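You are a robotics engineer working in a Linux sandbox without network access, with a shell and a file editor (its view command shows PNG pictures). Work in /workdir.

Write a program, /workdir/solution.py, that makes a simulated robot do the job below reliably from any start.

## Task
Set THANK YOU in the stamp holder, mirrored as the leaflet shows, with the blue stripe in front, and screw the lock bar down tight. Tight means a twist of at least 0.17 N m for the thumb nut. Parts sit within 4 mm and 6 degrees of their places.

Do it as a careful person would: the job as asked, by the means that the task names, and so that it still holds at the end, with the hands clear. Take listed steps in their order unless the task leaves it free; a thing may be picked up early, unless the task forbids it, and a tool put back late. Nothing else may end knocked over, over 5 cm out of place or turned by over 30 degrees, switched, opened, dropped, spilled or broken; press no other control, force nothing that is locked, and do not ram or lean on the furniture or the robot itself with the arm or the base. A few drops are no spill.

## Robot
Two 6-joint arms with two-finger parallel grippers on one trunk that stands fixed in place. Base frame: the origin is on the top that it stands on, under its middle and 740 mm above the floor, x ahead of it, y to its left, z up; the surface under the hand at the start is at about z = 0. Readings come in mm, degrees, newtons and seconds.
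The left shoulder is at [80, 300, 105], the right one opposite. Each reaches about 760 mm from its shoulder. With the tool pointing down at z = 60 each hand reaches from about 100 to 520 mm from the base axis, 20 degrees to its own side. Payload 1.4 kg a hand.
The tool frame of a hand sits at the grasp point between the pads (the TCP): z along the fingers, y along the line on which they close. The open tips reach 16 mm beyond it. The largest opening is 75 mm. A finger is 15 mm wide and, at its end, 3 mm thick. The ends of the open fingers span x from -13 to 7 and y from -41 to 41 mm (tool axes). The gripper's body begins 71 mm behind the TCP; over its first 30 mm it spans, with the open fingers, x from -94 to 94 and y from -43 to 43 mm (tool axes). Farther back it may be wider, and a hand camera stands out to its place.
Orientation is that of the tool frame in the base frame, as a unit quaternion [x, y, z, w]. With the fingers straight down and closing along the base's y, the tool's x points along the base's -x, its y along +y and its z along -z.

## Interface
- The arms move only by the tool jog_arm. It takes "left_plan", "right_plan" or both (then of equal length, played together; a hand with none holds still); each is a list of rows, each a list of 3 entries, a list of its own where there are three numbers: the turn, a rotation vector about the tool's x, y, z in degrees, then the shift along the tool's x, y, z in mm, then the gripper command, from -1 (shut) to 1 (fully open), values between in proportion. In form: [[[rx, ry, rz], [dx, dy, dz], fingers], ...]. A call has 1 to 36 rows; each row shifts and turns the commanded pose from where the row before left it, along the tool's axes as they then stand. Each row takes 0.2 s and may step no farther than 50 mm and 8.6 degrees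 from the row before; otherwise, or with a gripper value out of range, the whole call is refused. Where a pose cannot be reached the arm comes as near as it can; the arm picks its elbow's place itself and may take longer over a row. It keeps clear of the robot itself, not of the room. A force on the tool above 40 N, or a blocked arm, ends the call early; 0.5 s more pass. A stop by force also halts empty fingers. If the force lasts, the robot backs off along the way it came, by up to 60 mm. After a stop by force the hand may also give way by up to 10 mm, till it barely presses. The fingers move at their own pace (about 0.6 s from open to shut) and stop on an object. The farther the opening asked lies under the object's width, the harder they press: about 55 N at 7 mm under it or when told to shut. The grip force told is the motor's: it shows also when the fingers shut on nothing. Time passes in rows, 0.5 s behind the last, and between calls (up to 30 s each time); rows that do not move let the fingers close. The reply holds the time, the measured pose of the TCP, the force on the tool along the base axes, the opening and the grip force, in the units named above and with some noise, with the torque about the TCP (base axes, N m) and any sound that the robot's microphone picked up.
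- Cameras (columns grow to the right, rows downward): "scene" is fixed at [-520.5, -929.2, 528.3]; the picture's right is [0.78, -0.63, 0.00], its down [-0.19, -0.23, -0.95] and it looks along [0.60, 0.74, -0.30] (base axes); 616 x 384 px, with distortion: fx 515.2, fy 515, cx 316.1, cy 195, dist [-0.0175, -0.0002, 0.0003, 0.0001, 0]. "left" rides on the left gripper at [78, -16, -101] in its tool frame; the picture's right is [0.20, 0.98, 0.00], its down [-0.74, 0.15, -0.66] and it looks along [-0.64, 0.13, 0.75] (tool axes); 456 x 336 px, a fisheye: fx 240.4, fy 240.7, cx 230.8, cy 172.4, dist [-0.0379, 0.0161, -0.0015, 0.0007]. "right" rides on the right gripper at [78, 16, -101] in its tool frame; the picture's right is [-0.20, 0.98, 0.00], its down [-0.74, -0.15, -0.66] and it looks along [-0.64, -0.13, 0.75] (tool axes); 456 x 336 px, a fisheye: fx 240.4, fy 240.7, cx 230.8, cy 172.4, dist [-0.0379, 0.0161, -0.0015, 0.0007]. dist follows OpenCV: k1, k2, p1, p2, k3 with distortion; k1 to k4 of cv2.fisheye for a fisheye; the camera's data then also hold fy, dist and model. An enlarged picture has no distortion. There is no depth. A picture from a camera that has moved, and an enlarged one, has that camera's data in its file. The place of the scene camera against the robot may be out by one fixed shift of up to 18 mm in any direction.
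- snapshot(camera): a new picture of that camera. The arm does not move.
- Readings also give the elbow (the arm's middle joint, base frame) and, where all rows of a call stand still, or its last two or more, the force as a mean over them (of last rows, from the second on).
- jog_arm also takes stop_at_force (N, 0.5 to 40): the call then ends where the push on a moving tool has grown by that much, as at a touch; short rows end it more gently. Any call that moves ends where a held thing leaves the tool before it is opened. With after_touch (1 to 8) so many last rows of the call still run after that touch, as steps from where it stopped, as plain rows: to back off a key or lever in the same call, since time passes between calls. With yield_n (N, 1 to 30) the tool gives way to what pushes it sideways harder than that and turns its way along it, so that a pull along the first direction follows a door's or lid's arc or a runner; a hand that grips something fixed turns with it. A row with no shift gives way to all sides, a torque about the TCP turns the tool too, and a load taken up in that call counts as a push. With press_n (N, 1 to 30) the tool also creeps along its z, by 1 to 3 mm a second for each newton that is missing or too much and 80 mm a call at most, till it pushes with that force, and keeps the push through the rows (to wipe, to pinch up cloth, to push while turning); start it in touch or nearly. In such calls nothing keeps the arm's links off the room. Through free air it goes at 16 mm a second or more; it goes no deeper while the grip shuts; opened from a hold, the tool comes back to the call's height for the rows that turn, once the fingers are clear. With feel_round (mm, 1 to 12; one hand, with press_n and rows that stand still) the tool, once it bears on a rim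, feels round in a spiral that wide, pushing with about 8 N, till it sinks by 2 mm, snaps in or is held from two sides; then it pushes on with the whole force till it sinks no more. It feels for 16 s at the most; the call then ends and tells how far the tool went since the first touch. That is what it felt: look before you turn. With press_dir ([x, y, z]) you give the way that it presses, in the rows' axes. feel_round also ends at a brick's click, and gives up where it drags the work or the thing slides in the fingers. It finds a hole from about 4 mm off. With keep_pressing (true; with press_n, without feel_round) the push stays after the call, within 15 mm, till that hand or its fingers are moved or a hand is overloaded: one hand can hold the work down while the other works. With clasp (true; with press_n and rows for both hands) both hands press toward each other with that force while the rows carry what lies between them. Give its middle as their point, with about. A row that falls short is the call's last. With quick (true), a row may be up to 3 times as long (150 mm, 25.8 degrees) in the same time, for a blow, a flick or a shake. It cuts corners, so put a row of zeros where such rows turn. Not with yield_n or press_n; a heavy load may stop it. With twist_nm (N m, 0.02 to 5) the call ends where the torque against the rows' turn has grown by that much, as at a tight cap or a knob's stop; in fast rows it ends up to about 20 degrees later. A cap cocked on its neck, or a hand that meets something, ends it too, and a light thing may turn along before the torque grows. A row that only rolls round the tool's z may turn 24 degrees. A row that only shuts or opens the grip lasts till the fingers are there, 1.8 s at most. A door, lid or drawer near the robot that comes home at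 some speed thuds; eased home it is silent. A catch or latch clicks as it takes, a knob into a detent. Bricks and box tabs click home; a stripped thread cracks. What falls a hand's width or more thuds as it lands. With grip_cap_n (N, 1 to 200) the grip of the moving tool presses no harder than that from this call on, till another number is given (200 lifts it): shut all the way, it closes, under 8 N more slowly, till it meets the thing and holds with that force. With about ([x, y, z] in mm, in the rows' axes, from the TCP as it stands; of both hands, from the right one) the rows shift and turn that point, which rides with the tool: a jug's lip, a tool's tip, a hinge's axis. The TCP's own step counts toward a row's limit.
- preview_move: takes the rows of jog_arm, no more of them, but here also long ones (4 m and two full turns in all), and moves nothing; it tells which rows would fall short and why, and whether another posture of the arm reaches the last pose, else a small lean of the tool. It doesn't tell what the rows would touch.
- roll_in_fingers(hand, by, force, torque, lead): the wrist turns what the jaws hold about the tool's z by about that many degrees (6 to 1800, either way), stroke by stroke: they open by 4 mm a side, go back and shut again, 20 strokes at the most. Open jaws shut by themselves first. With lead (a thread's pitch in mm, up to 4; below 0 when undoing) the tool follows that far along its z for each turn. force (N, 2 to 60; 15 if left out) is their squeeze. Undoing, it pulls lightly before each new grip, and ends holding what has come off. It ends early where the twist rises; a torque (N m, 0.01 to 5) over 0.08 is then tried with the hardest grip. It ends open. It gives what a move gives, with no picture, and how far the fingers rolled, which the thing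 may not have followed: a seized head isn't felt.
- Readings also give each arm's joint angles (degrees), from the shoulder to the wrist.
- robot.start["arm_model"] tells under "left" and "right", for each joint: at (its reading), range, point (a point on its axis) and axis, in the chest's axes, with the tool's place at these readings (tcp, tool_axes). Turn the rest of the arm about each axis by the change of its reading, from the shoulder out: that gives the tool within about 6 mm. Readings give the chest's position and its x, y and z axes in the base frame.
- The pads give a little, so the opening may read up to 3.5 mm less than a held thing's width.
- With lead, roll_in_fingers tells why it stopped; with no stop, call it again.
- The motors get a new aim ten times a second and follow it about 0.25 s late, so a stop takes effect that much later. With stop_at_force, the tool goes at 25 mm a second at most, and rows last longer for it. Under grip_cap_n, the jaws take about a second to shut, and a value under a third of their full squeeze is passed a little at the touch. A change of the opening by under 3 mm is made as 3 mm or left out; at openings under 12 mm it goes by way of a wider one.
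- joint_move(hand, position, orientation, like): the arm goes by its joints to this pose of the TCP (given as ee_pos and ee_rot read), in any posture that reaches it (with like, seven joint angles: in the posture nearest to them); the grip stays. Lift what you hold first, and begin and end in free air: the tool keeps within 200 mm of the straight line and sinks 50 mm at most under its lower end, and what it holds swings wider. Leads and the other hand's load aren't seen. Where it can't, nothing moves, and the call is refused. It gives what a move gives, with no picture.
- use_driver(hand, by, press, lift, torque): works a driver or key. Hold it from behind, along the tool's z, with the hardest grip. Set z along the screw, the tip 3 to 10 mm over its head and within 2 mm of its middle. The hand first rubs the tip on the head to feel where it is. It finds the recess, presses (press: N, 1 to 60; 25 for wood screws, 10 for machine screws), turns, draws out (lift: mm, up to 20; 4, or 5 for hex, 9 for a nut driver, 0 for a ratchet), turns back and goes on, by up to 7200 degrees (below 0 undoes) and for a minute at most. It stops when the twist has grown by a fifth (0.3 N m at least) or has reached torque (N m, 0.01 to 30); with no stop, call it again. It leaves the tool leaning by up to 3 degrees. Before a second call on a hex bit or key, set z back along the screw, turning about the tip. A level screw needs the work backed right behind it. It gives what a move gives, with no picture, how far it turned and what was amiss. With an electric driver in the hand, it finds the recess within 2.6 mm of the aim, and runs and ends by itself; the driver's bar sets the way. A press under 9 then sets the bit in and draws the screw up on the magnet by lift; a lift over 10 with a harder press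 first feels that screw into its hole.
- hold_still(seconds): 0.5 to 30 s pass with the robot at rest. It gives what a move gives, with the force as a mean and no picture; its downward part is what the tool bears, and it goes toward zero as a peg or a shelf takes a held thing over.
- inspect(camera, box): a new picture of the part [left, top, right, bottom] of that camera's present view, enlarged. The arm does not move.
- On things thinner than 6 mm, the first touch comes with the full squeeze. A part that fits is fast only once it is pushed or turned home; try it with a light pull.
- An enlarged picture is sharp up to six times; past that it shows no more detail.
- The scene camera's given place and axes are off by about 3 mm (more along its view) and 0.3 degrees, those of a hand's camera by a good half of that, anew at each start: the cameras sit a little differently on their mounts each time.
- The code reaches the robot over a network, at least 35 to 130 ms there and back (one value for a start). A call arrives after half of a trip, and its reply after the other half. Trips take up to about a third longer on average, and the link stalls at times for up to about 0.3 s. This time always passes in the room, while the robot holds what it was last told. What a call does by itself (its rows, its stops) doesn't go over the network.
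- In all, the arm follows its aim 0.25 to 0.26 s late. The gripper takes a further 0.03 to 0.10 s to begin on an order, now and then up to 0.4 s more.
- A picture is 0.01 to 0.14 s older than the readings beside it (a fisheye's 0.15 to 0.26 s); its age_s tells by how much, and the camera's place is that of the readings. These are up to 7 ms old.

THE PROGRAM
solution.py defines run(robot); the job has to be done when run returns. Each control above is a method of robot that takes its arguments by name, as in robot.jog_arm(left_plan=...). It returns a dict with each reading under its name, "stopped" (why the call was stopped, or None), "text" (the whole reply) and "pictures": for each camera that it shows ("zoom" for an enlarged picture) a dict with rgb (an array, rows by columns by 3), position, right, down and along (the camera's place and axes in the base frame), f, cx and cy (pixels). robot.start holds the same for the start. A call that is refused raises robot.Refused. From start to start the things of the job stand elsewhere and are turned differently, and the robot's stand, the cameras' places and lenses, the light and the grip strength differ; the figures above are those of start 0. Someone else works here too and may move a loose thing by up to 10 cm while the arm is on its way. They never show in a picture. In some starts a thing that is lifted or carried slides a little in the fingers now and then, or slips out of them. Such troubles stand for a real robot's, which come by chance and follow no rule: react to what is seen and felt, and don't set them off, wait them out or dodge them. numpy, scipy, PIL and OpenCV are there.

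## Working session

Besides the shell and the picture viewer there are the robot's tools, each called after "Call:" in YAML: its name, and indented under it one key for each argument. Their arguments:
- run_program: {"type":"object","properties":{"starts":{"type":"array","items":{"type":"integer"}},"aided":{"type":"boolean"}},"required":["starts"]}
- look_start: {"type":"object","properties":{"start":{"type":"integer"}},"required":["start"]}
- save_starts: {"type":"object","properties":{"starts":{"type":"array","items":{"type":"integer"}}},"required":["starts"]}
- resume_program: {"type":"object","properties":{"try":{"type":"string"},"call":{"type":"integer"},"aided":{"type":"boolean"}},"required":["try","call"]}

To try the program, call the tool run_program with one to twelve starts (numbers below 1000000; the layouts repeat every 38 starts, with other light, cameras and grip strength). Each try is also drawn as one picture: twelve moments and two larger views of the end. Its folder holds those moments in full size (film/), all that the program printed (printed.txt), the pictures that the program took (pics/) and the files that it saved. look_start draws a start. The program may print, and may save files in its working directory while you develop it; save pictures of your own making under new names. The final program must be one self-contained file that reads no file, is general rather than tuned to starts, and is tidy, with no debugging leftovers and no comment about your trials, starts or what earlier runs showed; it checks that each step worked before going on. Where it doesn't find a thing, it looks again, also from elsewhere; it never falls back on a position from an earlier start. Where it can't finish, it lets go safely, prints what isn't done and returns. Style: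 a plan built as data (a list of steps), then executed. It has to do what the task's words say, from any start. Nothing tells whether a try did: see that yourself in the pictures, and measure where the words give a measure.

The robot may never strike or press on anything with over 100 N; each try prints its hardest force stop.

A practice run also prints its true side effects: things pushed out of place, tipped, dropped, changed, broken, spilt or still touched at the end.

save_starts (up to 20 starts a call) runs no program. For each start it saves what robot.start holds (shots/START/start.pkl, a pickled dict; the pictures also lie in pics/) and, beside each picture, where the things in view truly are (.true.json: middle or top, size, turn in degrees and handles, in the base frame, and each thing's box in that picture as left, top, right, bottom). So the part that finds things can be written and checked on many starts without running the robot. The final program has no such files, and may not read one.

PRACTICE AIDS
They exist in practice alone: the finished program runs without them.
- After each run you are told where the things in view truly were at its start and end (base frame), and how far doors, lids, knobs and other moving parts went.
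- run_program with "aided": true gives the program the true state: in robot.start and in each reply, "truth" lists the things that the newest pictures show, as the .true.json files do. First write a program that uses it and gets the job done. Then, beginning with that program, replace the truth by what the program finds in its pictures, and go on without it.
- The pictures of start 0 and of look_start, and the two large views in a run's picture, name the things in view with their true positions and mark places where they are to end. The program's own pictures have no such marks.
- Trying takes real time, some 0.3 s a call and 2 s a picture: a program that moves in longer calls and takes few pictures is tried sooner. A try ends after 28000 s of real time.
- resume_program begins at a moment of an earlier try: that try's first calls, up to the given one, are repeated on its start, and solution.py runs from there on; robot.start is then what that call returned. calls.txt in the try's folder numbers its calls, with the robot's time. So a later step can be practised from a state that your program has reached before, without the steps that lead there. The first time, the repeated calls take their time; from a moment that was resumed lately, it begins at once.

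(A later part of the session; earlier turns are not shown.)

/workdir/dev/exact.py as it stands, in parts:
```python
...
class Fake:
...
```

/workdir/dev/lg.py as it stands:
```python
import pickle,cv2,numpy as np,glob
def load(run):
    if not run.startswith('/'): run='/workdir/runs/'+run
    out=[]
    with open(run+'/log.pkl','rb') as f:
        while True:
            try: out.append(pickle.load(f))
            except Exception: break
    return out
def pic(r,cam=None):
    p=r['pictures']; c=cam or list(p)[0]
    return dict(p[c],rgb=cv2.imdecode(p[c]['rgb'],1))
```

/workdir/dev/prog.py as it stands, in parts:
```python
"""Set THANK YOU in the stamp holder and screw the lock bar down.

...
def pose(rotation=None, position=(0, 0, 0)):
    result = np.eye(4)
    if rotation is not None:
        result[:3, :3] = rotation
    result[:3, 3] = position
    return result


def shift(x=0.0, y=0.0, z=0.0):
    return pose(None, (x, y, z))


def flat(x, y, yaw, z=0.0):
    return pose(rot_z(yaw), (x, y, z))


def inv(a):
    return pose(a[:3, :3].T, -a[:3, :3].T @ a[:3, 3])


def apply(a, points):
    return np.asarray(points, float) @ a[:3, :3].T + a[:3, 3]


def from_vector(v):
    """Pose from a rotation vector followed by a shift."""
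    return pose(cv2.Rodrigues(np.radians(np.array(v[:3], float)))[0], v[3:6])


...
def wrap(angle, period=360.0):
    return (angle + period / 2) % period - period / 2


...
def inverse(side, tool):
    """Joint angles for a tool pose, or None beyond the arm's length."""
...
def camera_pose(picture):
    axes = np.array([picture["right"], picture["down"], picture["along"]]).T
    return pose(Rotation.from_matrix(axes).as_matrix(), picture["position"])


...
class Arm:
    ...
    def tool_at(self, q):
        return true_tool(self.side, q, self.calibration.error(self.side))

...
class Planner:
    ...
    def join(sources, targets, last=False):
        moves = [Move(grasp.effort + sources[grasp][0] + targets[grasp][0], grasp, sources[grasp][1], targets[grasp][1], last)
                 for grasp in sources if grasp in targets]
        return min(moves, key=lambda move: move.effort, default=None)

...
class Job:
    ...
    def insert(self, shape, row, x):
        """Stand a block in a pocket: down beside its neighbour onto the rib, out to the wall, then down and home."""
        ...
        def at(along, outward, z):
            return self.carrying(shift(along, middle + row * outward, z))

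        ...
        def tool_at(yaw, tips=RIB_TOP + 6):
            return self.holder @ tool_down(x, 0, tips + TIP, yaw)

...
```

```bash
cd /workdir && cat dev/parts/40_find.py; cat dev/pics.py; sed -n 1,22p runs/049_start142/out.txt | cut -c1-200
```

```text
# ---------------------------------------------------------- finding things

GLYPH_TURNS = np.arange(0, 360, 10)


def peaks_of(plan, image, least, spacing):
    """Rows and columns of an image's peaks, the highest first."""
    found = np.argwhere((image > least) & (image == cv2.dilate(image, plan.disc(spacing))) & plan.seen)
    return sorted(map(tuple, found), key=lambda index: -image[index])


def holder_guesses(view, centre, half):
    """Where the holder would stand, for each blue stripe in view."""
    plan = Plan(view, centre, half, FLOOR, 1.0)
    bluer, cooler = plan.blue - plan.green, -plan.warmth
    mask = (bluer > plan.level(bluer) + .22) & (cooler > plan.level(cooler) + .5)
    guesses = []
    for points in plan.blobs(mask, 200, 1300):
        place, length, width = strip_of(points)
        if 55 < length < 105 and width < 16:
            guesses += [place @ flat(0, 0, turn) @ shift(y=-HOLDER.stripe_middle) for turn in (0, 180)]
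    return guesses


def bar_guesses(view, centre, half):
    """Where dark strips of the bar's size lie."""
    plan = Plan(view, centre, half, BAR.high[2] / 2, 1.5)
    dark = cv2.morphologyEx(plan.red, cv2.MORPH_BLACKHAT, np.ones((25, 25), np.uint8))
    guesses = []
    for least in (.5, .8):
        mask = cv2.morphologyEx((dark > least).astype(np.uint8), cv2.MORPH_OPEN, plan.disc(5)) > 0
        for place, length, width in map(strip_of, plan.blobs(mask, 1800, 6500)):
            if 148 < length < 190 and width < 38 and all(apart(place, other) > 15 for other in guesses):
                guesses.append(place)
    return guesses


def nut_guesses(view, centre, half):
    """Where plain brass discs with a dark hole lie."""
    plan = Plan(view, centre, half, NUT.high[2], 1.0)
    yellow = plan.green - plan.blue
    brass = cv2.morphologyEx(yellow - plan.level(yellow), cv2.MORPH_CLOSE, plan.disc(5))
    dark = cv2.morphologyEx(plan.red, cv2.MORPH_BLACKHAT, plan.disc(5))
    hole = cv2.GaussianBlur(dark, (0, 0), 1.5)
    rim = plan.disc(10) - np.pad(plan.disc(5), 5)
    hole -= 4 * cv2.filter2D(dark, -1, rim / rim.sum())
    hole *= cv2.erode(brass, plan.disc(8)) > .2
    return [flat(*plan.points[index][:2], 0) for index in peaks_of(plan, hole, .12, 10)[:6]]


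def brass_spots(view, centre, half, known):
    """Middles of the patches of brass of a nut's size, but for those in the known shapes and poses."""
    plan = Plan(view, centre, half, 10, 1.0)
    yellow = plan.green - plan.blue
    brass = ((yellow > plan.level(yellow) + .35) & ~plan.covered_by(known)).astype(np.uint8)
    return [points.mean(0) for points in plan.blobs(cv2.morphologyEx(brass, cv2.MORPH_OPEN, plan.disc(3)) > 0, 200, 1100)]


@functools.lru_cache(12)
def glyph_patterns(smear):
    """The top of every block at every turn, a millimetre to the pixel; smear is the relief's shift in the view."""
    grid = np.dstack(np.meshgrid(*[np.arange(-15.25, 15.5, .5)] * 2))
    rotations = np.array([rot_z(turn)[:2, :2] for turn in GLYPH_TURNS])[:, None]

    def coarse(mask):
        return mask.reshape(-1, 31, 2, 31, 2).mean((2, 4), dtype=np.float32).reshape(-1, 31 * 31)

    faces = coarse((abs(grid @ rotations) < (9.5, 11.5)).all(-1))
    layers = [(grid - share * np.array(smear)) @ rotations for share in (0, .5, 1)]
    patterns = np.array([coarse(~np.any([block.inked(layer) for layer in layers], 0)) for block in BLOCKS.values()])
    patterns -= (patterns * faces).sum(-1, keepdims=True) / faces.sum(-1, keepdims=True)
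    return faces, patterns * faces / np.sqrt((patterns ** 2 * faces).sum(-1, keepdims=True))


def guess_block(view, point):
    """The standing block whose top fits best near a point: its shape, its place and how well it fits."""
    plan = Plan(view, point, 20.5, Block.high[2], .5)
    eye = view.camera()[:3, 3]
    faces, patterns = glyph_patterns(tuple(np.round((point - eye[:2]) * 3 / (eye[2] - plan.z))))
    patch = cv2.resize(plan.green - plan.green.mean(), (41, 41), interpolation=cv2.INTER_AREA)
    windows = np.lib.stride_tricks.sliding_window_view(patch, (31, 31)).reshape(121, -1).T
    contrast = np.sqrt(np.maximum(faces @ windows ** 2 - (faces @ windows) ** 2 / faces.sum(1, keepdims=True), 1))
    match = patterns @ windows / contrast
    if np.percentile(plan.red - plan.green, 97) < np.median(plan.red - plan.green) + .4:
        match[list(BLOCKS).index("heart")] = 0
    kind, turn, offset = np.unravel_index(match.argmax(), match.shape)
    place = flat(*(point + np.array(divmod(offset, 11))[::-1] - 5.25), GLYPH_TURNS[turn])
    return list(BLOCKS.values())[kind], place, match.max()


def block_guesses(view, centre, half):
    """Shape and place for each glyph on wood."""
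    plan = Plan(view, centre, half, Block.high[2] + 1.5, 1.0)
    ink = cv2.morphologyEx(plan.green, cv2.MORPH_BLACKHAT, np.ones((19, 19), np.uint8))
    wood = cv2.blur((plan.warmth > plan.level(plan.warmth) + .2).astype(np.float32), (27, 27))
    ink = cv2.GaussianBlur(np.minimum(ink, .8) * plan.seen, (0, 0), 5) * (wood > .2)
    guesses = [guess_block(view, plan.points[index][:2]) for index in peaks_of(plan, ink, .14, 9)[:25]]
    return [(shape, place) for shape, place, match in guesses if match > .7]


def read_glyph(view, place):
    """Which block has this pose in the camera's axes: how alike it looks, its shape and its turn against the pose."""
    grid = np.dstack(np.meshgrid(np.arange(-9, 9.1, .5), np.arange(-11, 11.1, .5), Block.high[2]))
    pixels, eye = view.pixels(apply(place, grid)), inv(place)[:3, 3]
    free = view.shows(pixels)
    if free.mean() < .8:
        return 0.0, None, 0
    red, green, blue = np.moveaxis(sample(view.rgb, pixels), -1, 0)
    woody = np.log(green / blue) + .25 * np.log(green)
    run = (eye[:2] - grid[..., :2]) / (eye[2] - Block.high[2])
    readings = []
    for block, turn in itertools.product(BLOCKS.values(), (0, 180)):
        ink = np.any([block.inked((grid[..., :2] + h * run) @ rot_z(turn)[:2, :2]) for h in range(4)], 0)
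        pattern = cv2.GaussianBlur((~ink).astype(np.float32), (0, 0), 1.6)
        is_red = np.median((red / green)[ink]) > 1.5 * np.median((red / green)[~ink])
        if is_red == (block.name == "heart"):
            readings.append((np.corrcoef(pattern[free], woody[free])[0, 1], block, turn))
    return max(readings, key=lambda reading: reading[0], default=(0.0, None, 0))


def blocks_in(view, centre, half):
    """Shape and sight of each block that stands in this square of the table."""
    to_camera, found = inv(view.camera()), []
    for shape, place in block_guesses(view, centre, half):
        sight = fit_shape(view, shape, to_camera @ place, 4, (2, 2, 5, 3, 3, 3))
        likeness, read, turn = read_glyph(view, sight.pose)
        if likeness > .7 and (read is not shape or turn):
            shape, sight = read, fit_shape(view, read, sight.pose @ flat(0, 0, turn), 2, (2, 2, 3, 2, 2, 2))
        if likeness > .7 and sight.score > .4:
            found.append((shape, sight))
    return found


def nuts_in(view, centre, half):
    """Shape and sight of each nut in this square of the table, where all are known to be upright."""
    sights = [fit_shape(view, NUT, inv(view.camera()) @ place, 4, (2, 2, 5, 3, 3, 3)) for place in nut_guesses(view, centre, half)]
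    return [(NUT, sight) for sight in sights if sight.score > .45 and sight.shown > .6]


def way_up(view, place):
    """Whether a brass disc with this pose shows a nut's plain top or its boss: the shape that it has then, or None."""
    radius, angle = np.meshgrid(np.arange(4.5, 10.6, .5), np.radians(np.arange(0, 360, 5)))
    pixels = view.pixels(apply(place, np.dstack([radius * np.cos(angle), radius * np.sin(angle), np.full_like(angle, NUT.high[2])])))
    light = ndimage.uniform_filter1d(np.log(sample(view.rgb, pixels)[..., :2].sum(2)), 7, axis=0, mode="wrap")
    eye = inv(place)[:3, 3]
    if view.shows(pixels).mean() < .95 or norm(eye[:2]) < .2 * eye[2]:
        return None
    return NUT if np.percentile(np.ptp(light, axis=1), 80) < .18 else NUT_ON_HEAD


def any_nuts_in(view, centre, half, known):
    """Shape and sight of each nut, however it lies, but for those in the known shapes and poses."""
    def fitted(shape, place):
        return fit_shape(view, shape, inv(view.camera()) @ place, 5, (1, 1, 15, 4, 4, 2))

    found = []
    for spot in brass_spots(view, centre, half, known)[:4]:
        sight = fitted(NUT, flat(*spot, 0))
        on_rim = max((fitted(NUT_ON_RIM, flat(*spot, yaw) @ shift(2.5)) for yaw in range(0, 360, 30)), key=lambda s: s.score)
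        shape, sight = (NUT_ON_RIM, on_rim) if on_rim.score > sight.score else (way_up(view, sight.pose), sight)
        if shape is NUT_ON_HEAD:
            sight = fitted(shape, flat(*spot, 0))
        if shape and sight.score > .48 and sight.shown > .6:
            found.append((shape, sight))
    return found


def shades_in(view, shape, place, low, high):
    """The brightness at points of a box in a fallen block's axes, as far as they can be seen."""
    points = np.stack(np.meshgrid(*map(np.linspace, low, high, (8, 8, 8))), -1).reshape(-1, 3)
    pixels = view.pixels(apply(place, points))
    seen = view.shows(pixels) & ~hidden(points, inv(place)[:3, 3], [box(shape.low, shape.high, inset=.1)])
    return sample(view.rgb, pixels)[seen, 1]


def fallen_blocks_in(view, centre, half, known):
    """Shape and sight of each plain wooden box of a block's size, but for those in the known shapes and poses."""
    plan, to_camera = Plan(view, centre, half, 14, 1.0), inv(view.camera())
    wood = (plan.warmth > plan.level(plan.warmth) + .2) & ~plan.covered_by(known)
    found = []
    for points in plan.blobs(cv2.morphologyEx(wood.astype(np.uint8), cv2.MORPH_OPEN, plan.disc(4)) > 0, 400, 2200)[:4]:
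        fits = [(shape, fit_shape(view, shape, to_camera @ flat(*points.mean(0), yaw), 7, (1, 1, 15, 5, 5, 2)))
                for shape in FALLEN_BLOCKS for yaw in range(0, 180, 30)]
        shape, sight = max(fits, key=lambda fit: fit[1].score * np.sqrt(fit[1].shown))
        x, y, z = shape.high
        top = shades_in(view, shape, sight.pose, (2 - x, 2 - y, z), (x - 2, y - 2, z))
        if sight.score > .42 and sight.shown > .55 and len(top) > 300 and np.percentile(top, 6) > .56 * np.percentile(top, 90):
            end = max((sight.pose, sight.pose @ flat(0, 0, 180)), key=lambda end: (
                (shades_in(view, shape, end, (x + .3, 3 - y, 3), (x + 2.7, y - 3, z - 3)) < .5 * np.median(top)) - .15).sum())
            found.append((shape, fit_shape(view, shape, end, 2, (2, 2, 3, 2, 2, 2))))
    return found


def bare_table(view):
    """The pixels that show nothing but the table."""
    log = np.log(view.rgb)
    light = cv2.GaussianBlur(log.mean(2), (0, 0), .8)
    smooth = (np.hypot(*np.gradient(light)) < .018) & (view.hand == 0) & (light > 3.3)
    tint = cv2.GaussianBlur(log[..., ::2] - log[..., 1:2], (0, 0), 1.5)
    usual = smooth & (light > np.percentile(light[smooth], 35))
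    tint -= np.median(tint[usual], 0)
    plain = smooth & (abs(tint.sum(2)) < .1) & (abs(np.diff(tint)[..., 0]) < .25) & (light > np.median(light[usual]) - .75)
    plain = cv2.morphologyEx(plain.astype(np.uint8), cv2.MORPH_OPEN, np.ones((5, 5), np.uint8))
    wide = ndimage.distance_transform_edt(np.pad(plain, 1))[1:-1, 1:-1] > 19
    return ndimage.binary_propagation(wide, mask=plain > 0)


def spots_in(view, reach, known=()):
    """Middles of the small patches of wood or brass colour, the nearest to the camera first, but for the known things."""
    below = view.camera()[:2, 3]
    plan = Plan(view, below, reach, 15, 2.0)
    warm = cv2.morphologyEx(cv2.blur(plan.warmth, (3, 3)), cv2.MORPH_TOPHAT, np.ones((25, 25), np.uint8)) > .2
    spots = [points.mean(0) for points in plan.blobs(warm & ~plan.covered_by(known), 200, 5000)]
    return sorted((spot for spot in spots if norm(spot - below) < reach), key=lambda spot: norm(spot - below))


def standing(camera, shape, sight, z=0.0):
    """Where a sighted shape stands if its foot is level and at this height."""
    eye, top = camera[:3, 3], apply(camera @ sight.pose, (0, 0, shape.high[2]))
    x, y, _ = eye + (top - eye) * (z + shape.high[2] - eye[2]) / (top[2] - eye[2])
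    return flat(x, y, yaw_of(camera @ sight.pose), z)
"""pics.py RUN COLS i j-k ... -> /tmp/a.png"""
import sys; sys.path.insert(0,'/workdir/dev')
from lg import *
L=load(sys.argv[1]); cols=int(sys.argv[2]); idx=[]
for a in sys.argv[3:]:
    idx+=list(range(int(a.split('-')[0]),int(a.split('-')[1])+1)) if '-' in a else [int(a)]
ims=[]
for i in idx:
    if i<len(L) and L[i][2].get('pictures'):
        im=pic(L[i][2])['rgb'][...,::-1]; c=np.zeros((456,456,3),np.uint8); im=im[:456,:456]; c[:im.shape[0],:im.shape[1]]=im
        cv2.putText(c,str(i),(5,20),0,.7,(0,0,255),2); ims.append(c)
while len(ims)%cols: ims.append(ims[0]*0)
cv2.imwrite('/tmp/a.png',np.vstack([np.hstack(ims[i:i+cols]) for i in range(0,len(ims),cols)]))
   0    0 ===== raise the arms
   6   16 ===== find the parts
  15   26   find_holder left 0.22 0.79 s0.0 [  4.9   3.9   0.7  -3.6  11.9 -45.3] (315 488 89)
  23   32   find_holder left 0.25 0.98 s0.0 [ -3.8   4.3   0.2 -10.6   0.1 -14.7] (324 487 86)
  58   64   find_holder left 0.19 1.00 s0.0 [ 11.6   4.3   0.8  -2.8  14.8 -46.5] (326 486 85)
 119  124 ===== measure the arms against the holder
 123  129   holder 0.56 0.98 s2.1 [ 0.4  0.6 -0.3 -1.8  0.9 -0.7] 
 127  133   holder 0.64 0.97 s2.4 [-0.5 -0.1  0.1  1.6  0.  -0.9] 
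 131  140   holder 0.50 0.94 s1.5 [-0.2 -0.2 -0.1 -1.1 -1.1  0.2] 
 131  140 ===== turn the blue stripe to the front
 131  140 move O left turn 0 lean 10 sway 0 (239 480 -37) -> (185 600 60) effort 0.0 DETOUR
 136  150   slid [-0.1  0.1  0.1 -0.1  0.1 -0.7]
 137  150   measure 0.57 1.00 s1.1 [-0.3 -0.6  0.3  0.5  0.4 -0.1]
 140  158  took w22.8 [-0.1 -0.  -0.  -0.7 -0.1 -1.2]
 142  161   load 0.54 0.75 s0.0 [-0.8 -0.3 -0.7  1.5  0.6 -1.4] [-0.2 -0.2 -0.1  0.8  0.6 -0.5]
 147  169   load 0.52 0.76 s0.0 [ 0.9 -0.1  0.4  0.9  1.  -1. ] [-0.3 -0.3 -0.2  1.1  0.7 -0.7]
 150  177   at [184.6 601.2  -0.4]
 152  180  set down (185 600 60) tilt 0
 152  180 move bar left turn 0 lean -30 sway 0 (434 450 -95) -> (385 225 90) effort 11.9 DETOUR
 158  191   measure 0.66 1.00 s0.5 [ 1.1 -0.  -0.   0.2  1.6  0.6]
 159  193   slid [-0.1 -0.4 -0.3 -0.4 -0.4 -2. ]
 160  193   measure 0.67 1.00 s1.0 [2.2 0.4 0.1 0.4 0.2 0.9]
```

```bash
cd /workdir && python - <<'EOF'
import sys; sys.path.insert(0,'dev')
from exact import *
import prog as P
R=Fake('049_start142',None); L=R.L
out=[]
for i in range(1,120):
    if L[i][0] in('snapshot','inspect') and L[i][1]['camera']=='left':
        j,arm,v,R2,_=at('049_start142',i) if False else (None,)*5
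        p=list(L[i][2]['pictures'].values())[0]
        C=P.camera_pose(p); loc=P.apply(P.inv(C),[(46,678,33),(63,620,33)]); 
        px=loc[:,:2]/loc[:,2:]*p['f']+(p['cx'],p['cy'])
        if L[i][0]=='snapshot' or (abs(px-228)<228).all(1).any(): out.append(i); print(i,L[i][0],C[:3,3].round(),px.round().tolist(),round(p['f']), loc[:,2].round())
EOF
```

```text
8 snapshot [171. 545. 361.] [[184.0, -11.0], [162.0, 34.0]] 240 [295. 297.]
9 inspect [171. 545. 361.] [[91.0, 85.0], [57.0, 150.0]] 354 [295. 297.]
10 inspect [171. 545. 361.] [[295.0, 184.0], [266.0, 241.0]] 306 [295. 297.]
14 snapshot [294. 436. 360.] [[-34.0, -139.0], [-17.0, -71.0]] 240 [241. 251.]
20 inspect [294. 436. 360.] [[263.0, 214.0], [282.0, 286.0]] 253 [241. 251.]
22 snapshot [330. 278. 359.] [[-324.0, -143.0], [-248.0, -76.0]] 240 [208. 221.]
25 inspect [330. 278. 359.] [[-34.0, 173.0], [32.0, 231.0]] 208 [207. 221.]
28 snapshot [281. 148. 360.] [[-516.0, 19.0], [-406.0, 47.0]] 240 [200. 213.]
36 snapshot [200.  36. 363.] [[465.0, 451.0], [445.0, 430.0]] 240 [406. 399.]
42 snapshot [325. 164. 364.] [[332.0, 486.0], [330.0, 454.0]] 240 [396. 390.]
49 snapshot [352. 340. 362.] [[207.0, 438.0], [226.0, 407.0]] 240 [376. 372.]
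57 snapshot [295. 485. 363.] [[136.0, 344.0], [171.0, 323.0]] 240 [354. 353.]
62 inspect [295. 485. 363.] [[325.0, 414.0], [385.0, 379.0]] 415 [354. 353.]
```

```bash
cd /workdir && python dev/pics.py 049_start142 3 8 9 10 20 57 62
```

```text
(no output)
```

View /tmp/a.png

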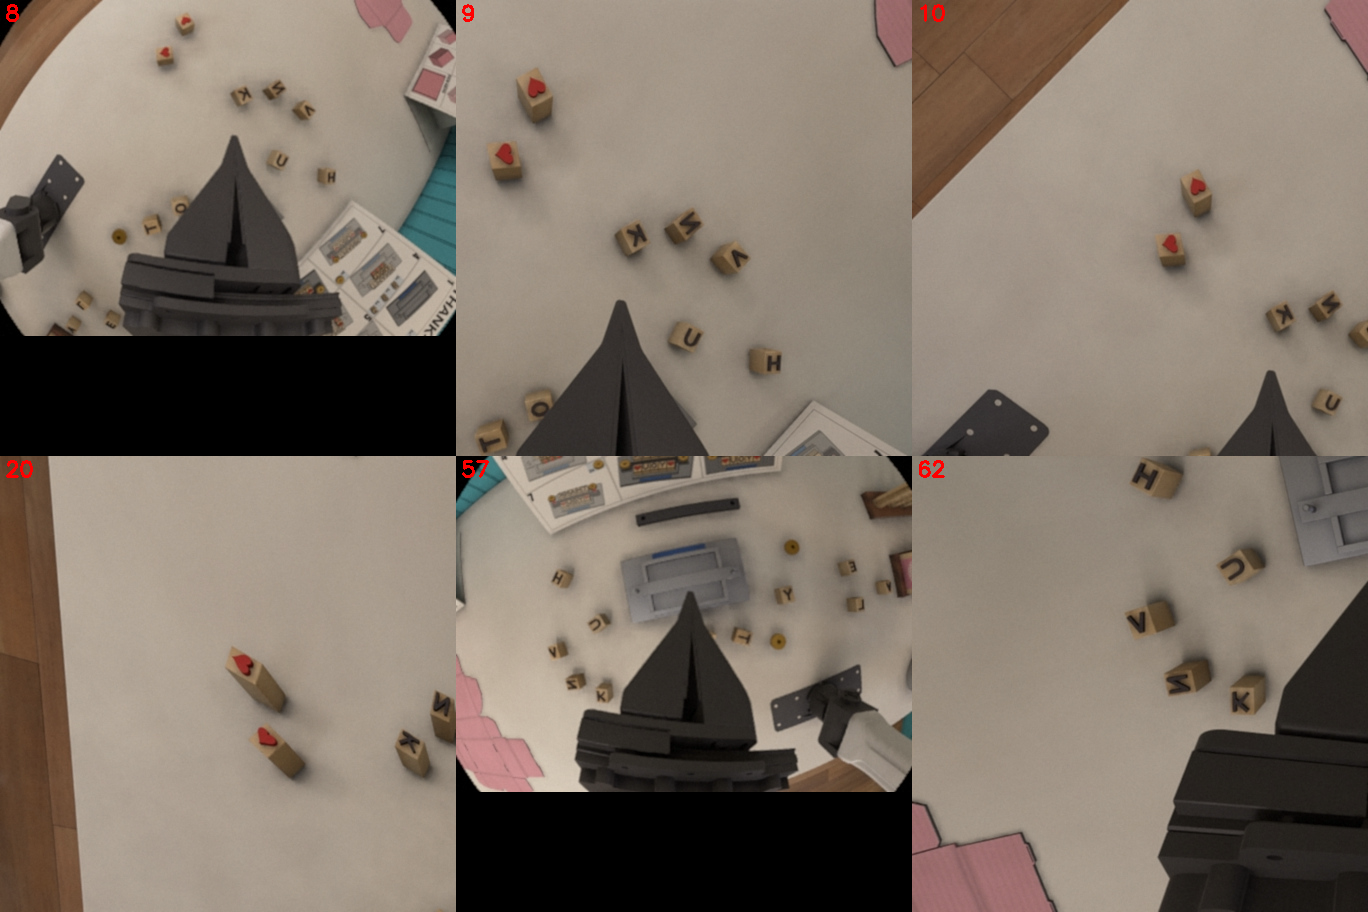

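```bash
cd /workdir && python - <<'EOF'
import sys; sys.path.insert(0,'dev')
from exact import *
import prog as P
L=Fake('049_start142',None).L
for i in range(1076,1086):
    r=L[i][2]; print(i,L[i][0],len(L[i][1].get('right_plan',[])),r.get('right_ee_pos'),r.get('right_joint angles'),r.get('right_force'),(r.get('stopped') or '')[:40])
EOF
F='^ *[0-9]+ +[0-9]+ +(holder|load|measure|slid|find_holder|twist|took|stroke)'; awk '/===== set U/{f=1} f' runs/049_start86/out.txt | grep -v -E "$F" | head -75 | cut -c1-170
```

```text
1076 joint_move 0 [534.3, -436.2, 162.6] [-15.5, 47.9, 0.0, 27.7, 81.0, 91.7, -0.1] [0.3, 0.5, 0.1] 
1077 preview_move 30 None None None 
1078 jog_arm 19 [522.5, -429.9, 159.7] [-20.1, 42.9, 0.0, 38.0, 83.5, 91.2, 65.2] [-3.5, 1.8, -2.1] 
1079 snapshot 0 None None None 
1080 inspect 0 None None None 
1081 joint_move 0 [523.9, -431.8, 162.5] [-20.2, 43.0, 0.0, 37.1, 83.7, 91.2, 65.2] [-0.2, 0.7, -0.6] 
1082 preview_move 30 None None None 
1083 jog_arm 29 [523.0, -430.5, 163.1] [-9.9, 42.7, 0.0, 38.2, 83.3, 93.2, -65.0] [-1.5, -1.3, -0.6] stopped in row 28 (right hand): the forc
1084 hold_still 0 [523.0, -430.6, 163.2] [-9.9, 42.6, 0.0, 38.3, 83.2, 93.3, -65.0] [-2.9, 0.9, -2.2] 
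1085 joint_move 0 [523.8, -430.5, 164.9] [-9.9, 42.8, 0.0, 37.7, 83.4, 93.2, -65.0] [1.9, -0.9, 2.3] 
 422  664 ===== set U
 422  664 move U right turn 180 lean 10 sway 0 (178 25 129) -> (319 2 -87) effort 0.6 last
 443  699   at [  0.    0.1  -0.1 -26.5 -19.1  53. ]
 446  705   at [  0.2  -0.   -0.1 -24.2 -18.2  29.2]
 448  715   at [  0.6   0.3  -0.1 -23.2 -20.2  12. ]
 452  718  blocks U -21.3 u[-21 -21 29 y0 t0]
 452  718 ===== set the right heart
 452  718 move heart left turn 0 lean 10 sway 0 (463 189 -2) -> (323 -63 -87) effort 0.0 last
 476  760   at [ -0.1   0.3   0.1  38.7 -19.5  50.6]
 479  766   at [ -0.2   0.7   0.1  38.1 -19.5  24.4]
 481  775   at [  0.5  -0.    0.   42.  -20.9  12. ]
 485  778  blocks heart 41.0 heart[40 -22 29 y0 t0]
 485  778 ===== set the left heart
 485  778 move heart right turn 180 lean 10 sway 0 (109 133 160) -> (318 17 -87) effort 0.3 last
 508  822   at [  0.1   0.1  -0.  -45.1 -19.   53.4]
 511  828   at [ -0.3   0.2   0.  -45.9 -21.3  31.3]
 513  838   at [  0.6   1.    0.1 -41.9 -20.2  11.4]
 517  841  blocks heart -39.5 heart[41 -22 29 y0 t0] heart[-39 -21 29 y0 t0]
 517  841 ===== check both rows
 519  841  blocks Y 20.9 y[21 -21 29 y0 t0] O 0.9 o[1 -22 29 y0 t0] U -19.2 u[-19 -22 29 y0 t0] heart 41.0 UNSEEN heart[41 -22 29 y0 t0] heart[-39 -21 29 y0 t0] heart -39
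 525  848  blocks heart 40.8 heart[41 -22 29 y0 t0] heart[-39 -21 29 y0 t0]
 527  848  blocks T 40.7 t[40 22 29 y0 t0] H 20.7 h[20 22 29 y0 t0] A 0.6 a[0 22 29 y0 t0] N -19.5 n[-20 22 29 y1 t0] K -40.1 k[-40 22 29 y0 t0]
 527  848 ===== put the lock bar on
 527  848 move bar right turn 180 lean 10 sway 0 (459 -71 -95) -> (342 -20 -87) effort 0.2 last
 550  884   at [-0.2 -0.3 -0.1  1.2 -0.5 43.2]
 551  888   at [-0.3 -0.3  0.   0.9 -0.1 43. ]
 552  892   at [-0.1 -0.1  0.2  0.8 -0.3 43.5]
 553  896   at [ 0.4  0.2 -0.1  0.5  0.8 41.7]
 554  902   at [ 0.7  0.2  0.1  0.4  1.2 41.7]
 557  912   at [ 0.8  0.4  0.2 -0.1  0.8 41.6]
 560  926   at [ 0.9  0.7  0.1  0.   0.8 41.4]
 560  926   rubbed tcp z 66.9 TRUE bar[1 -1 48 y0 t1]
 561  930   at [ 0.9  0.3  0.   0.1  1.2 41.9]
 562  934   at [ 0.5  0.1 -0.1  1.2  1.4 61.2]
 565  940   at [ 0.  -0.2  0.1  0.4 -0.3 45.4]
 566  944   at [ 0.6  0.3  0.2 -1.   1.3 41.6]
 568  951   at [ 0.7  0.4  0.2 -0.7  0.7 41.3]
 571  962   at [ 1.   0.7  0.2  0.1  1.6 41.7]
 574  976   at [ 1.   0.9  0.1  0.3  1.4 41.9]
 574  976   rubbed tcp z 67.5 TRUE bar[1 0 48 y0 t1]
 575  980   at [ 0.6  0.7  0.2 -0.8  0.5 40.1]
 577  984   at [ 0.2  0.5  0.2 -2.6 -0.7 62.5]
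 580  991   at [ 0.  -0.1  0.1  0.  -0.3 45.7]
 581  995   at [ 0.2  0.2  0.1 -0.6  0.2 40.6]
 582 1001   at [ 0.4  0.4  0.2 -0.8  0.4 40.5]
 585 1011   at [ 0.6  0.7  0.3 -1.4  0.7 39.7]
 588 1026   at [ 0.7  1.   0.3 -0.6  1.1 39.8]
 588 1026   rubbed tcp z 65.7 TRUE bar[1 -1 46 y0 t1]
 589 1029   at [ 0.7  0.8  0.3 -1.1  0.4 39.8]
 590 1033   at [ 0.5  0.2 -0.1  0.9  0.8 59.7]
 593 1039   at [ 0.1  0.   0.1 -0.6  0.  45.4]
 594 1043   at [ 0.5  0.   0.2 -0.9  0.9 40.9]
 595 1049   at [ 0.6  0.3  0.  -0.3  0.9 40.9]
 598 1060   at [ 0.6  0.8  0.3 -0.6  1.2 39.7]
 601 1073   at [ 0.9  1.   0.3 -1.5  0.8 39.3]
 601 1073   rubbed tcp z 65.3 TRUE bar[-1 -0 46 y0 t1]
 602 1077   at [ 0.8  0.9  0.3 -1.9  0.7 39.7]
 603 1081   at [ 0.2  0.5  0.  -2.9  0.6 61.3]
put the lock bar on: it does not go on
 603 1081 RECOVER
 613 1096   at [209.7  -1.   -0.2]
 615 1100  set down (210 0 -120) tilt 0
 616 1102 move bar left turn 0 lean 10 sway 0 (210 -1 -120) -> (342 -20 -87) effort 0.1 last
 641 1145   at [-0.3  0.3  0.1 -1.  -1.1 42. ]
 642 1149   at [-0.3  0.2 -0.1 -0.6 -1.1 43.9]
 644 1156   at [-0.1 -0.1  0.  -0.6 -1.6 41.5]
 645 1162   at [-0.1  0.1 -0.  -0.5 -1.2 41.2]
 647 1173   at [ 0.3  0.  -0.1  1.   0.4 40. ]
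 649 1186   at [ 0.4  0.  -0.1  1.8  0.4 39.9]
 649 1186   rubbed tcp z 63.3 TRUE bar[1 -1 47 y0 t0]
 651 1190   at [ 0.8 -0.5 -0.2  1.5  0.3 40.1]
 652 1194   at [ 0.2 -0.2 -0.   1.9  0.  61.5]
 655 1200   at [-0.1  0.  -0.  -0.6 -0.5 45.8]
 656 1204   at [ 0.3 -0.6  0.1  0.4  1.2 40.2]
 657 1210   at [ 0.2 -0.  -0.1  0.3  0.6 39.4]
```

```bash
cd /workdir && F='^ *[0-9]+ +[0-9]+ +(measure|slid|find_holder|twist|stroke)'; awk '/===== put the lock bar on/{f=1} f' runs/049_start86/out.txt | grep -v -E "$F" | head -16 | cut -c1-170; echo ...; awk '/===== put the lock bar on/{f=1} f' runs/049_start86/out.txt | grep -E "rubbed|=====|move|^[a-z]" | sed -n 8,34p | cut -c1-120; grep -n -A22 "^class Bar" dev/parts/30_shapes.py; sed -n 1,12p dev/parts/30_shapes.py; python dev/pics.py 049_start86 3 547-549 563-564 578-579
```

```text
 527  848 ===== put the lock bar on
 527  848 move bar right turn 180 lean 10 sway 0 (459 -71 -95) -> (342 -20 -87) effort 0.2 last
 540  870  took w16.4 [-0.2 -0.3 -0.1  1.6 -0.1 -2.3]
 542  873   load 0.58 0.73 s0.0 [ 0.8  0.1 -0.   0.8  0.2  0.7] [ 0.   0.1  0.   0.3  0.2 -0. ]
 548  879   load 0.50 0.73 s0.0 [ 2.   1.7  0.3 -1.5  0.9 -1.8] [ 0.   0.5  0.2  0.   0.4 -0.2]
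 549  879   holder 0.50 0.43 s0.9 [ 0.4  0.4  0.  -0.7  0.2 -0.3] 
 550  884   at [-0.2 -0.3 -0.1  1.2 -0.5 43.2]
 551  888   at [-0.3 -0.3  0.   0.9 -0.1 43. ]
 552  892   at [-0.1 -0.1  0.2  0.8 -0.3 43.5]
 553  896   at [ 0.4  0.2 -0.1  0.5  0.8 41.7]
 554  902   at [ 0.7  0.2  0.1  0.4  1.2 41.7]
 557  912   at [ 0.8  0.4  0.2 -0.1  0.8 41.6]
 560  926   at [ 0.9  0.7  0.1  0.   0.8 41.4]
 560  926   rubbed tcp z 66.9 TRUE bar[1 -1 48 y0 t1]
 561  930   at [ 0.9  0.3  0.   0.1  1.2 41.9]
 562  934   at [ 0.5  0.1 -0.1  1.2  1.4 61.2]
...
 616 1102 move bar left turn 0 lean 10 sway 0 (210 -1 -120) -> (342 -20 -87) effort 0.1 last
 649 1186   rubbed tcp z 63.3 TRUE bar[1 -1 47 y0 t0]
 661 1232   rubbed tcp z 63.3 TRUE bar[1 -1 47 y0 t1]
 673 1278   rubbed tcp z 62.7 TRUE bar[1 -1 46 y1 t1]
 685 1316   rubbed tcp z 62.4 TRUE bar[1 -1 46 y1 t1]
put the lock bar on: it does not go on
 700 1344 move bar left turn 0 lean 20 sway 0 (210 -1 -120) -> (342 -20 -87) effort 0.6 last
 728 1410   rubbed tcp z 64.3 TRUE bar[0 -1 47 y0 t1]
 742 1464   rubbed tcp z 64.2 TRUE bar[1 -1 46 y0 t1]
 756 1518   rubbed tcp z 63.5 TRUE bar[1 -1 46 y0 t1]
 769 1571   rubbed tcp z 63.2 TRUE bar[1 -1 46 y1 t2]
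put the lock bar on: it does not go on
 785 1600 move bar right turn 180 lean 20 sway 0 (210 -1 -120) -> (342 -20 -87) effort 0.6 last
 818 1681   rubbed tcp z 63.6 TRUE bar[0 -1 46 y1 t1]
 833 1735   rubbed tcp z 63.7 TRUE bar[1 -1 46 y1 t2]
 848 1791   rubbed tcp z 66.5 TRUE bar[1 0 49 y0 t2]
 862 1842   rubbed tcp z 64.0 TRUE bar[0 -1 46 y0 t1]
put the lock bar on: it does not go on
 877 1870 move bar left turn 0 lean 0 sway 0 (210 -2 -120) -> (342 -20 -87) effort 1.1 last
 908 1946   rubbed tcp z 63.7 TRUE bar[1 0 47 y1 t3]
 912 1954 ===== get the lock bar down onto the rib
 936 2025   rubbed tcp z 41.4 TRUE bar[1 -2 40 y1 t9]
 964 2103   rubbed tcp z 42.5 TRUE bar[1 -1 41 y1 t8]
get the lock bar down onto the rib: it does not go down
1003 2198   rubbed tcp z 40.1 TRUE bar[1 -1 40 y1 t9]
1033 2277   rubbed tcp z 42.4 TRUE bar[1 -1 41 y1 t9]
get the lock bar down onto the rib: it does not go down
138:class Bar:
139-    """The lock bar, with its length along x."""
140-    name, turns = "bar", 2
141-    rough, depth_error, turn_error = .2, .012, (2.5, 1, .2)
142-    low, high = (-82.2, -8.75, 0), (82.2, 8.75, 12)
143-    hole = 3.75
144-    grips, grip_height, lean, sways = (0,), 12.5, 5, (0,)
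145-
146-    def edges(self, eye):
147-        return np.vstack(box_edges(self.low, self.high, eye, INK, None, (5, .8, 1.5), .7)
148-                         + [round_edge((s * STUD_X, 0, self.high[2]), self.hole, 1, INK, 32) for s in (-1, 1)])
149-
150-
151-class Nut:
152-    """A knurled thumb nut."""
153-    name, turns = "nut", 12
154-    rough, depth_error, turn_error = .4, .01, (2, 2, 1000)
155-    low, high = (-12.5, -12.5, 0), (12.5, 12.5, 13)
156-    radius, hole, boss, boss_radius = 12.2, 3.2, 3.9, 6.8
157-    grips, grip_height, lean, sways = (0,), 11.5, 0, (0, -10, 10)
158-
159-    def edges(self, eye):
160-        edges = drum_edges(self.radius, (self.boss, self.high[2]), eye, BRASS, 48)
# ------------------------------------------------------- the things' shapes

# The holder's origin is on the table under the middle of its rib; x runs along the rib, and the
# blue stripe lies toward -y.
FLOOR, RIB_TOP, WALL_TOP = 12.0, 17.85, 22.65
POCKET_END, POCKET_INNER, POCKET_MIDDLE, POCKET_OUTER = 51.1, 9.0, 21.53, 34.07
LAST_LANE = 38.7     # a block passes the end wall safely with its middle no farther out
STUD_X, STUD_TOP = 70.0, 42.0
SWEPT_RADIUS = 113.0  # the holder needs this much room to turn
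FRONT_YAW = -90.0     # the turn at which its stripe is toward the robot
THREAD_TOP, PITCH = 36.0, 1.0   # a nut drops onto its stud till its foot is this high
NUT_SEAT = 29.85      # and is screwed down to this height
```

View /tmp/a.png

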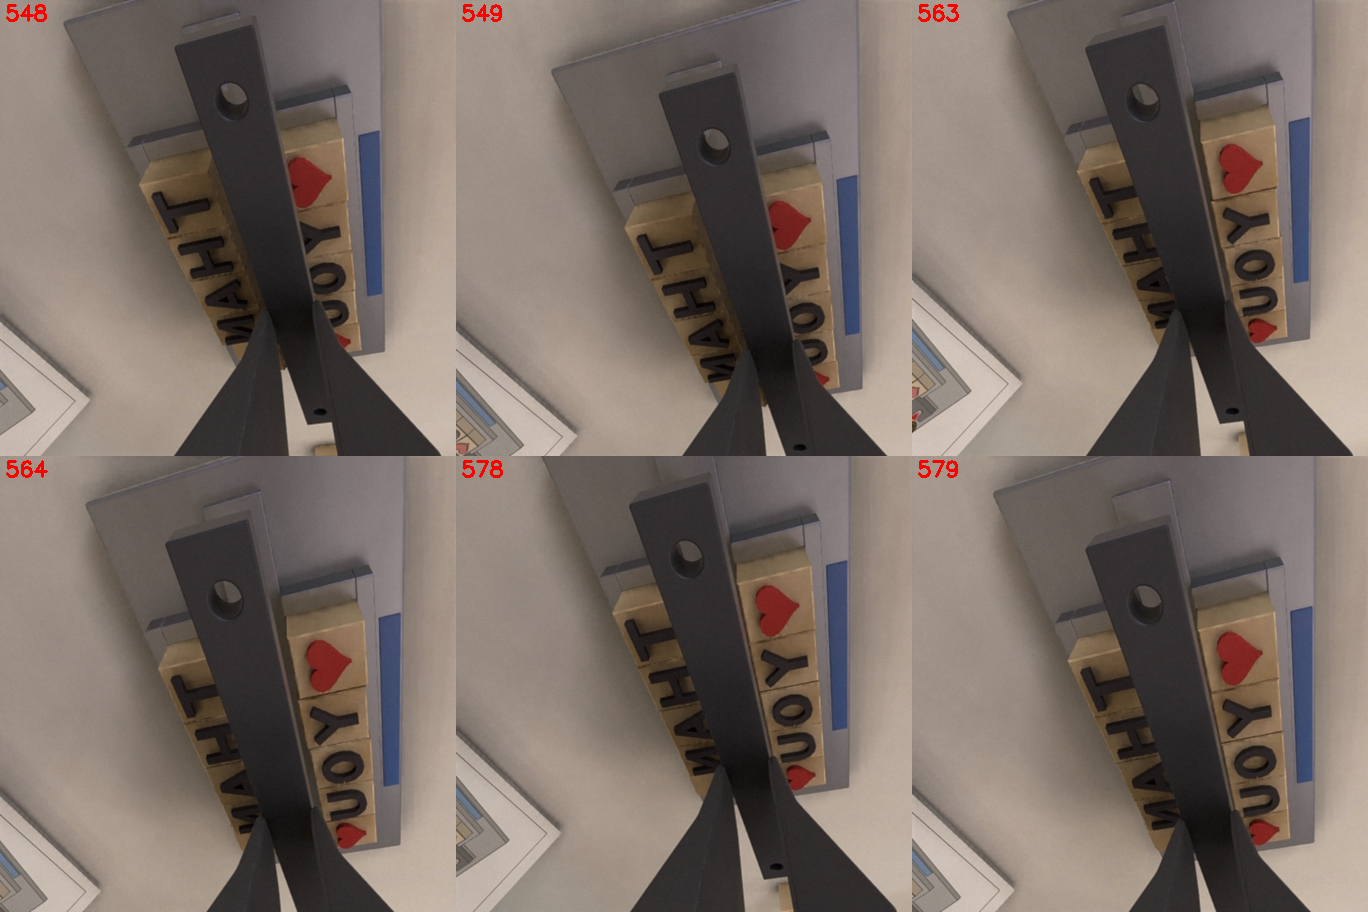

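```bash
cd /workdir && grep -n -A16 "def true" dev/hooks.py | head -40; python - <<'EOF'
import sys; sys.path.insert(0,'dev')
from exact import *
import prog as P
L=Fake('049_start86',None).L
print([t for t in L[527][2]['truth'] if 'letter k' in t['name']])
for i in (527,549,564,579,640,911,930,945):
    while not L[i][2].get('truth'): i+=1
    T=L[i][2]['truth']; h=[t for t in T if t['name']=='stamp holder'][0]; H=P.flat(*h['centre'][:2],h['yaw'])@P.shift(y=3.5)
    print(i,' '.join('%s%s/%.0f%s'%(t['name'].replace('letter ','')[0],P.apply(P.inv(H),t['centre']).round(1).tolist(),P.wrap(t['yaw']-h['yaw'],180),'t%s'%t.get('tilt') if t.get('tilt') else '') for t in T if 'centre' in t and t['centre'][2]>20 and ('block' in t['name'] or 'bar' in t['name'])).replace(', ',','))
EOF
```

```text
[{'name': 'letter k block', 'centre': [356.0, 21.0, 29.0], 'size': [20.0, 24.0, 33.0], 'yaw': -87.0, 'tilt': 0, 'foot_top_z': [12.0, 45.0]}]
527 t[40.4,22.4,29.0]/0 h[20.4,22.5,29.0]/0 a[0.3,21.5,29.0]/0 n[-19.7,21.6,29.0]/1 k[-39.7,21.6,29.0]/0 h[41.1,-21.7,29.0]/0 y[21.1,-20.6,29.0]/0 o[1.1,-21.6,29.0]/0 u[-19.0,-21.5,29.0]/0 h[-39.0,-21.5,29.0]/0
549 t[40.4,22.4,29.0]/0 h[20.4,22.5,29.0]/0 a[0.3,21.5,29.0]/0 n[-19.7,21.6,29.0]/1 k[-40.2,12.6,29.0]/0t64 h[41.1,-21.7,29.0]/0 y[21.1,-20.6,29.0]/0 o[1.1,-21.6,29.0]/0 u[-19.0,-21.5,29.0]/0 h[-39.0,-21.5,29.0]/0 l[1.8,-7.6,58.0]/1t2
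564 t[40.4,22.4,29.0]/0 h[20.4,22.5,29.0]/0 a[0.3,21.5,29.0]/0 n[-19.7,21.6,29.0]/1 k[-39.9,18.6,28.0]/0t73 h[41.1,-21.7,29.0]/0 y[20.1,-20.6,29.0]/0 o[0.1,-21.5,29.0]/0 u[-20.0,-21.5,29.0]/0 h[-40.0,-21.4,29.0]/0 l[2.2,0.4,68.0]/0
579 t[40.4,22.4,29.0]/0 h[20.4,22.5,29.0]/0 a[0.3,21.5,29.0]/0 n[-19.7,21.6,29.0]/1 k[-40.9,17.7,28.0]/0t73 h[41.1,-21.7,29.0]/0 y[20.1,-21.6,29.0]/0 o[0.1,-21.5,29.0]/0 u[-20.0,-21.5,29.0]/0 h[-40.0,-21.4,29.0]/0 l[-1.9,-2.4,69.0]/0
640 t[40.4,22.4,29.0]/0 h[20.4,22.5,29.0]/0 a[0.3,21.5,29.0]/0 n[-19.7,21.6,29.0]/0 k[-40.9,17.7,28.0]/0t73 h[41.1,-21.7,29.0]/0 y[20.1,-21.6,29.0]/0 o[0.1,-21.5,29.0]/0 u[-20.0,-21.5,29.0]/0 h[-40.0,-21.4,29.0]/0 l[-2.7,1.7,71.0]/1t1
911 t[40.4,22.4,29.0]/0 h[20.4,22.5,29.0]/0 a[0.3,21.5,29.0]/0 n[-19.7,21.6,29.0]/0 k[-40.9,18.7,28.0]/0t74 h[39.1,-21.6,29.0]/0 y[19.1,-21.5,29.0]/0 o[-0.9,-21.5,29.0]/0 u[-21.0,-21.4,29.0]/0t1 h[-41.0,-22.4,29.0]/0t1 l[0.2,-0.5,42.0]/1t9
930 t[40.4,22.4,29.0]/0 h[20.4,22.5,29.0]/0 a[0.3,21.5,29.0]/0 n[-19.7,21.6,29.0]/0 k[-40.9,17.7,29.0]/0t81 h[39.1,-21.6,29.0]/0t3 y[19.1,-21.5,29.0]/0t4 o[-1.0,-22.5,29.0]/0t5 u[-21.0,-22.4,30.0]/0t6 h[-41.0,-22.4,30.0]/0t7 l[0.1,-1.5,40.0]/2t10
945 t[40.4,22.4,29.0]/0 h[20.4,22.5,29.0]/0 a[0.3,21.5,29.0]/0 n[-19.7,21.6,29.0]/0 k[-40.9,18.7,28.0]/0t79 h[39.1,-21.6,29.0]/1t1 y[19.1,-21.5,29.0]/1t2 o[-0.9,-21.5,29.0]/0t3 u[-21.0,-22.4,29.0]/0t4 h[-41.0,-22.4,29.0]/0t4 l[1.1,-1.6,40.0]/1t9
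```

```bash
cd /workdir && python - <<'EOF'
import sys; sys.path.insert(0,'dev')
from exact import *
import prog as P
L=Fake('049_start86',None).L
for i in range(538,552):
    r=L[i][2]; T=r.get('truth') or []
    b=[(t['centre'],t['yaw'],t.get('tilt'),t.get('foot_top_z')) for t in T if t['name']=='lock bar']; k=[(t['centre'],t.get('tilt')) for t in T if t['name']=='letter k block']
    print(i,L[i][0],len(L[i][1].get('right_plan',[])),r.get('clock'),r.get('right_ee_pos'),r.get('right_joint angles'),r.get('right_force'),b,k)
j,arm,v,R,_=at('049_start86',542)
# commanded path of the travel
for i in range(543,548):
    if L[i][0]=='joint_move':
        from scipy.spatial.transform import Rotation
        aim=P.pose(Rotation.from_quat(L[i][1]['orientation']).as_matrix(),L[i][1]['position'])
    if L[i][0]=='jog_arm':
        for row in L[i][1]['right_plan']:
            aim=aim@P.from_vector(np.r_[row[0],row[1]]); q=P.inverse(-1,aim); print(i,q.round(1),arm.tool_at(q+P.SAG)[:3,3].round())
EOF
```

```text
538 jog_arm 15 865.6 [460.1, -80.0, 28.1] [30.0, 48.8, 0.0, 56.3, 72.5, 80.7, -56.3] [0.1, -0.2, 0.0] [([454.0, -73.0, 6.0], -96.0, 0, [0.0, 12.0])] [([356.0, 21.0, 29.0], 0)]
539 jog_arm 15 869.2 [459.6, -79.0, 26.5] [30.1, 49.1, 0.0, 56.2, 72.6, 80.7, -56.3] [-1.3, -0.9, -0.7] [([454.0, -73.0, 6.0], -96.0, 0, [0.0, 12.0])] [([356.0, 21.0, 29.0], 0)]
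540 jog_arm 2 870.3 [459.5, -78.9, 26.5] [30.1, 49.1, 0.0, 56.2, 72.6, 80.6, -56.3] [-1.3, -0.4, 0.1] [([454.0, -73.0, 6.0], -96.0, 0, [0.0, 12.0])] [([356.0, 21.0, 29.0], 0)]
541 jog_arm 11 873.1 [460.8, -79.6, 78.6] [29.9, 48.8, 0.0, 44.7, 83.0, 80.6, -56.5] [-1.0, 0.0, -1.0] [([455.0, -73.0, 58.0], -96.0, 1, [50.0, 65.0])] [([356.0, 21.0, 29.0], 0)]
542 inspect 0 None None None None [([454.0, -73.0, 58.0], -96.0, 1, [50.0, 65.0])] [([356.0, 21.0, 29.0], 0)]
543 jog_arm 7 875.4 [459.2, -80.5, 87.1] [29.9, 49.3, 0.0, 41.8, 85.8, 80.6, -56.5] [-0.6, -0.2, -0.5] [([452.0, -74.0, 66.0], -96.0, 1, [59.0, 73.0])] [([356.0, 21.0, 29.0], 0)]
544 joint_move 0 876.1 [459.2, -81.6, 87.4] [29.8, 49.3, 0.0, 41.9, 85.7, 80.6, -56.5] [0.2, 0.0, -0.5] [([452.0, -74.0, 66.0], -96.0, 1, [59.0, 73.0])] [([356.0, 21.0, 29.0], 0)]
545 preview_move 30 None None None None [([452.0, -74.0, 66.0], -96.0, 1, [59.0, 73.0])] [([356.0, 21.0, 29.0], 0)]
546 jog_arm 7 878.2 [337.8, -33.4, 79.8] [45.0, 30.9, 0.0, 74.6, 73.4, 81.0, -51.3] [-0.7, -1.1, -1.2] [([329.0, -23.0, 57.0], -86.0, 2, [50.0, 64.0])] [([347.0, 21.0, 29.0], 64)]
547 jog_arm 1 879.0 [339.1, -33.4, 80.5] [44.9, 30.9, 0.0, 74.4, 73.4, 81.1, -51.3] [0.4, 1.0, 0.0] [([329.0, -22.0, 58.0], -86.0, 2, [51.0, 65.0])] [([347.0, 21.0, 29.0], 64)]
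548 inspect 0 None None None None [([329.0, -22.0, 58.0], -86.0, 2, [51.0, 65.0])] [([347.0, 21.0, 29.0], 64)]
549 inspect 0 None None None None [([329.0, -22.0, 58.0], -86.0, 2, [51.0, 65.0])] [([347.0, 21.0, 29.0], 64)]
550 jog_arm 23 884.4 [342.7, -31.7, 71.7] [44.9, 30.7, 0.0, 76.7, 70.1, 81.4, -51.0] [0.1, 0.6, -0.2] [([335.0, -21.0, 50.0], -87.0, 0, [43.0, 56.0])] [([351.0, 21.0, 28.0], 72)]
551 jog_arm 15 888.0 [343.0, -31.4, 71.6] [44.8, 30.8, 0.0, 76.5, 70.1, 81.4, -51.1] [0.7, 0.4, -0.7] [([336.0, -21.0, 49.0], -87.0, 0, [43.0, 56.0])] [([352.0, 21.0, 28.0], 73)]Traceback (most recent call last):
  File "<stdin>", line 17, in <module>
NameError: name 'aim' is not defined. Did you mean: 'arm'?
```

```bash
cd /workdir && cat runs/04[0289]_*/out.txt | grep -E "^[a-z].*: " | sed -E 's/^[^:]*: //; s/row [0-9]+ \((left|right) hand\)//' | cut -c1-70 | sort | uniq -c | sort -rn; grep -h -E "not seen in place|does not sit" runs/04*/out.txt | sort | uniq -c; grep -l -E "not seen in place|does not sit" runs/04*/out.txt; python - <<'EOF'
import glob,re
# how many views did confirm need
import collections; C=collections.Counter()
for f in glob.glob('/workdir/runs/04[0289]_*/out.txt'):
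    n=0; step=None
    for l in open(f):
        if '=====' in l: 
            if step and n: C[(step,n)]+=1
            step='rows' if 'check both' in l else 'set' if '===== set' in l else None; n=0
        elif ' blocks ' in l and step: n+=1
print(sorted(C.items()))
EOF
```

```text
     15 it does not go on
     13 stopped in : the held thing left the tool; the commanded pose is now t
     11 the fingers did not get round it
      8 it does not go down
      8 O is out of reach
      6 the holder is not to be seen
      6 the grip missed it
      5 it is nowhere to be seen
      4 it is not there any more
      2 the fingers did not get round the nut
      2 it is out of reach
      1 stopped in : the force on the tool passed its limit at 40 N (the readi
[(('rows', 2), 7), (('rows', 3), 40), (('set', 1), 476), (('set', 7), 2), (('set', 32), 1)]
```

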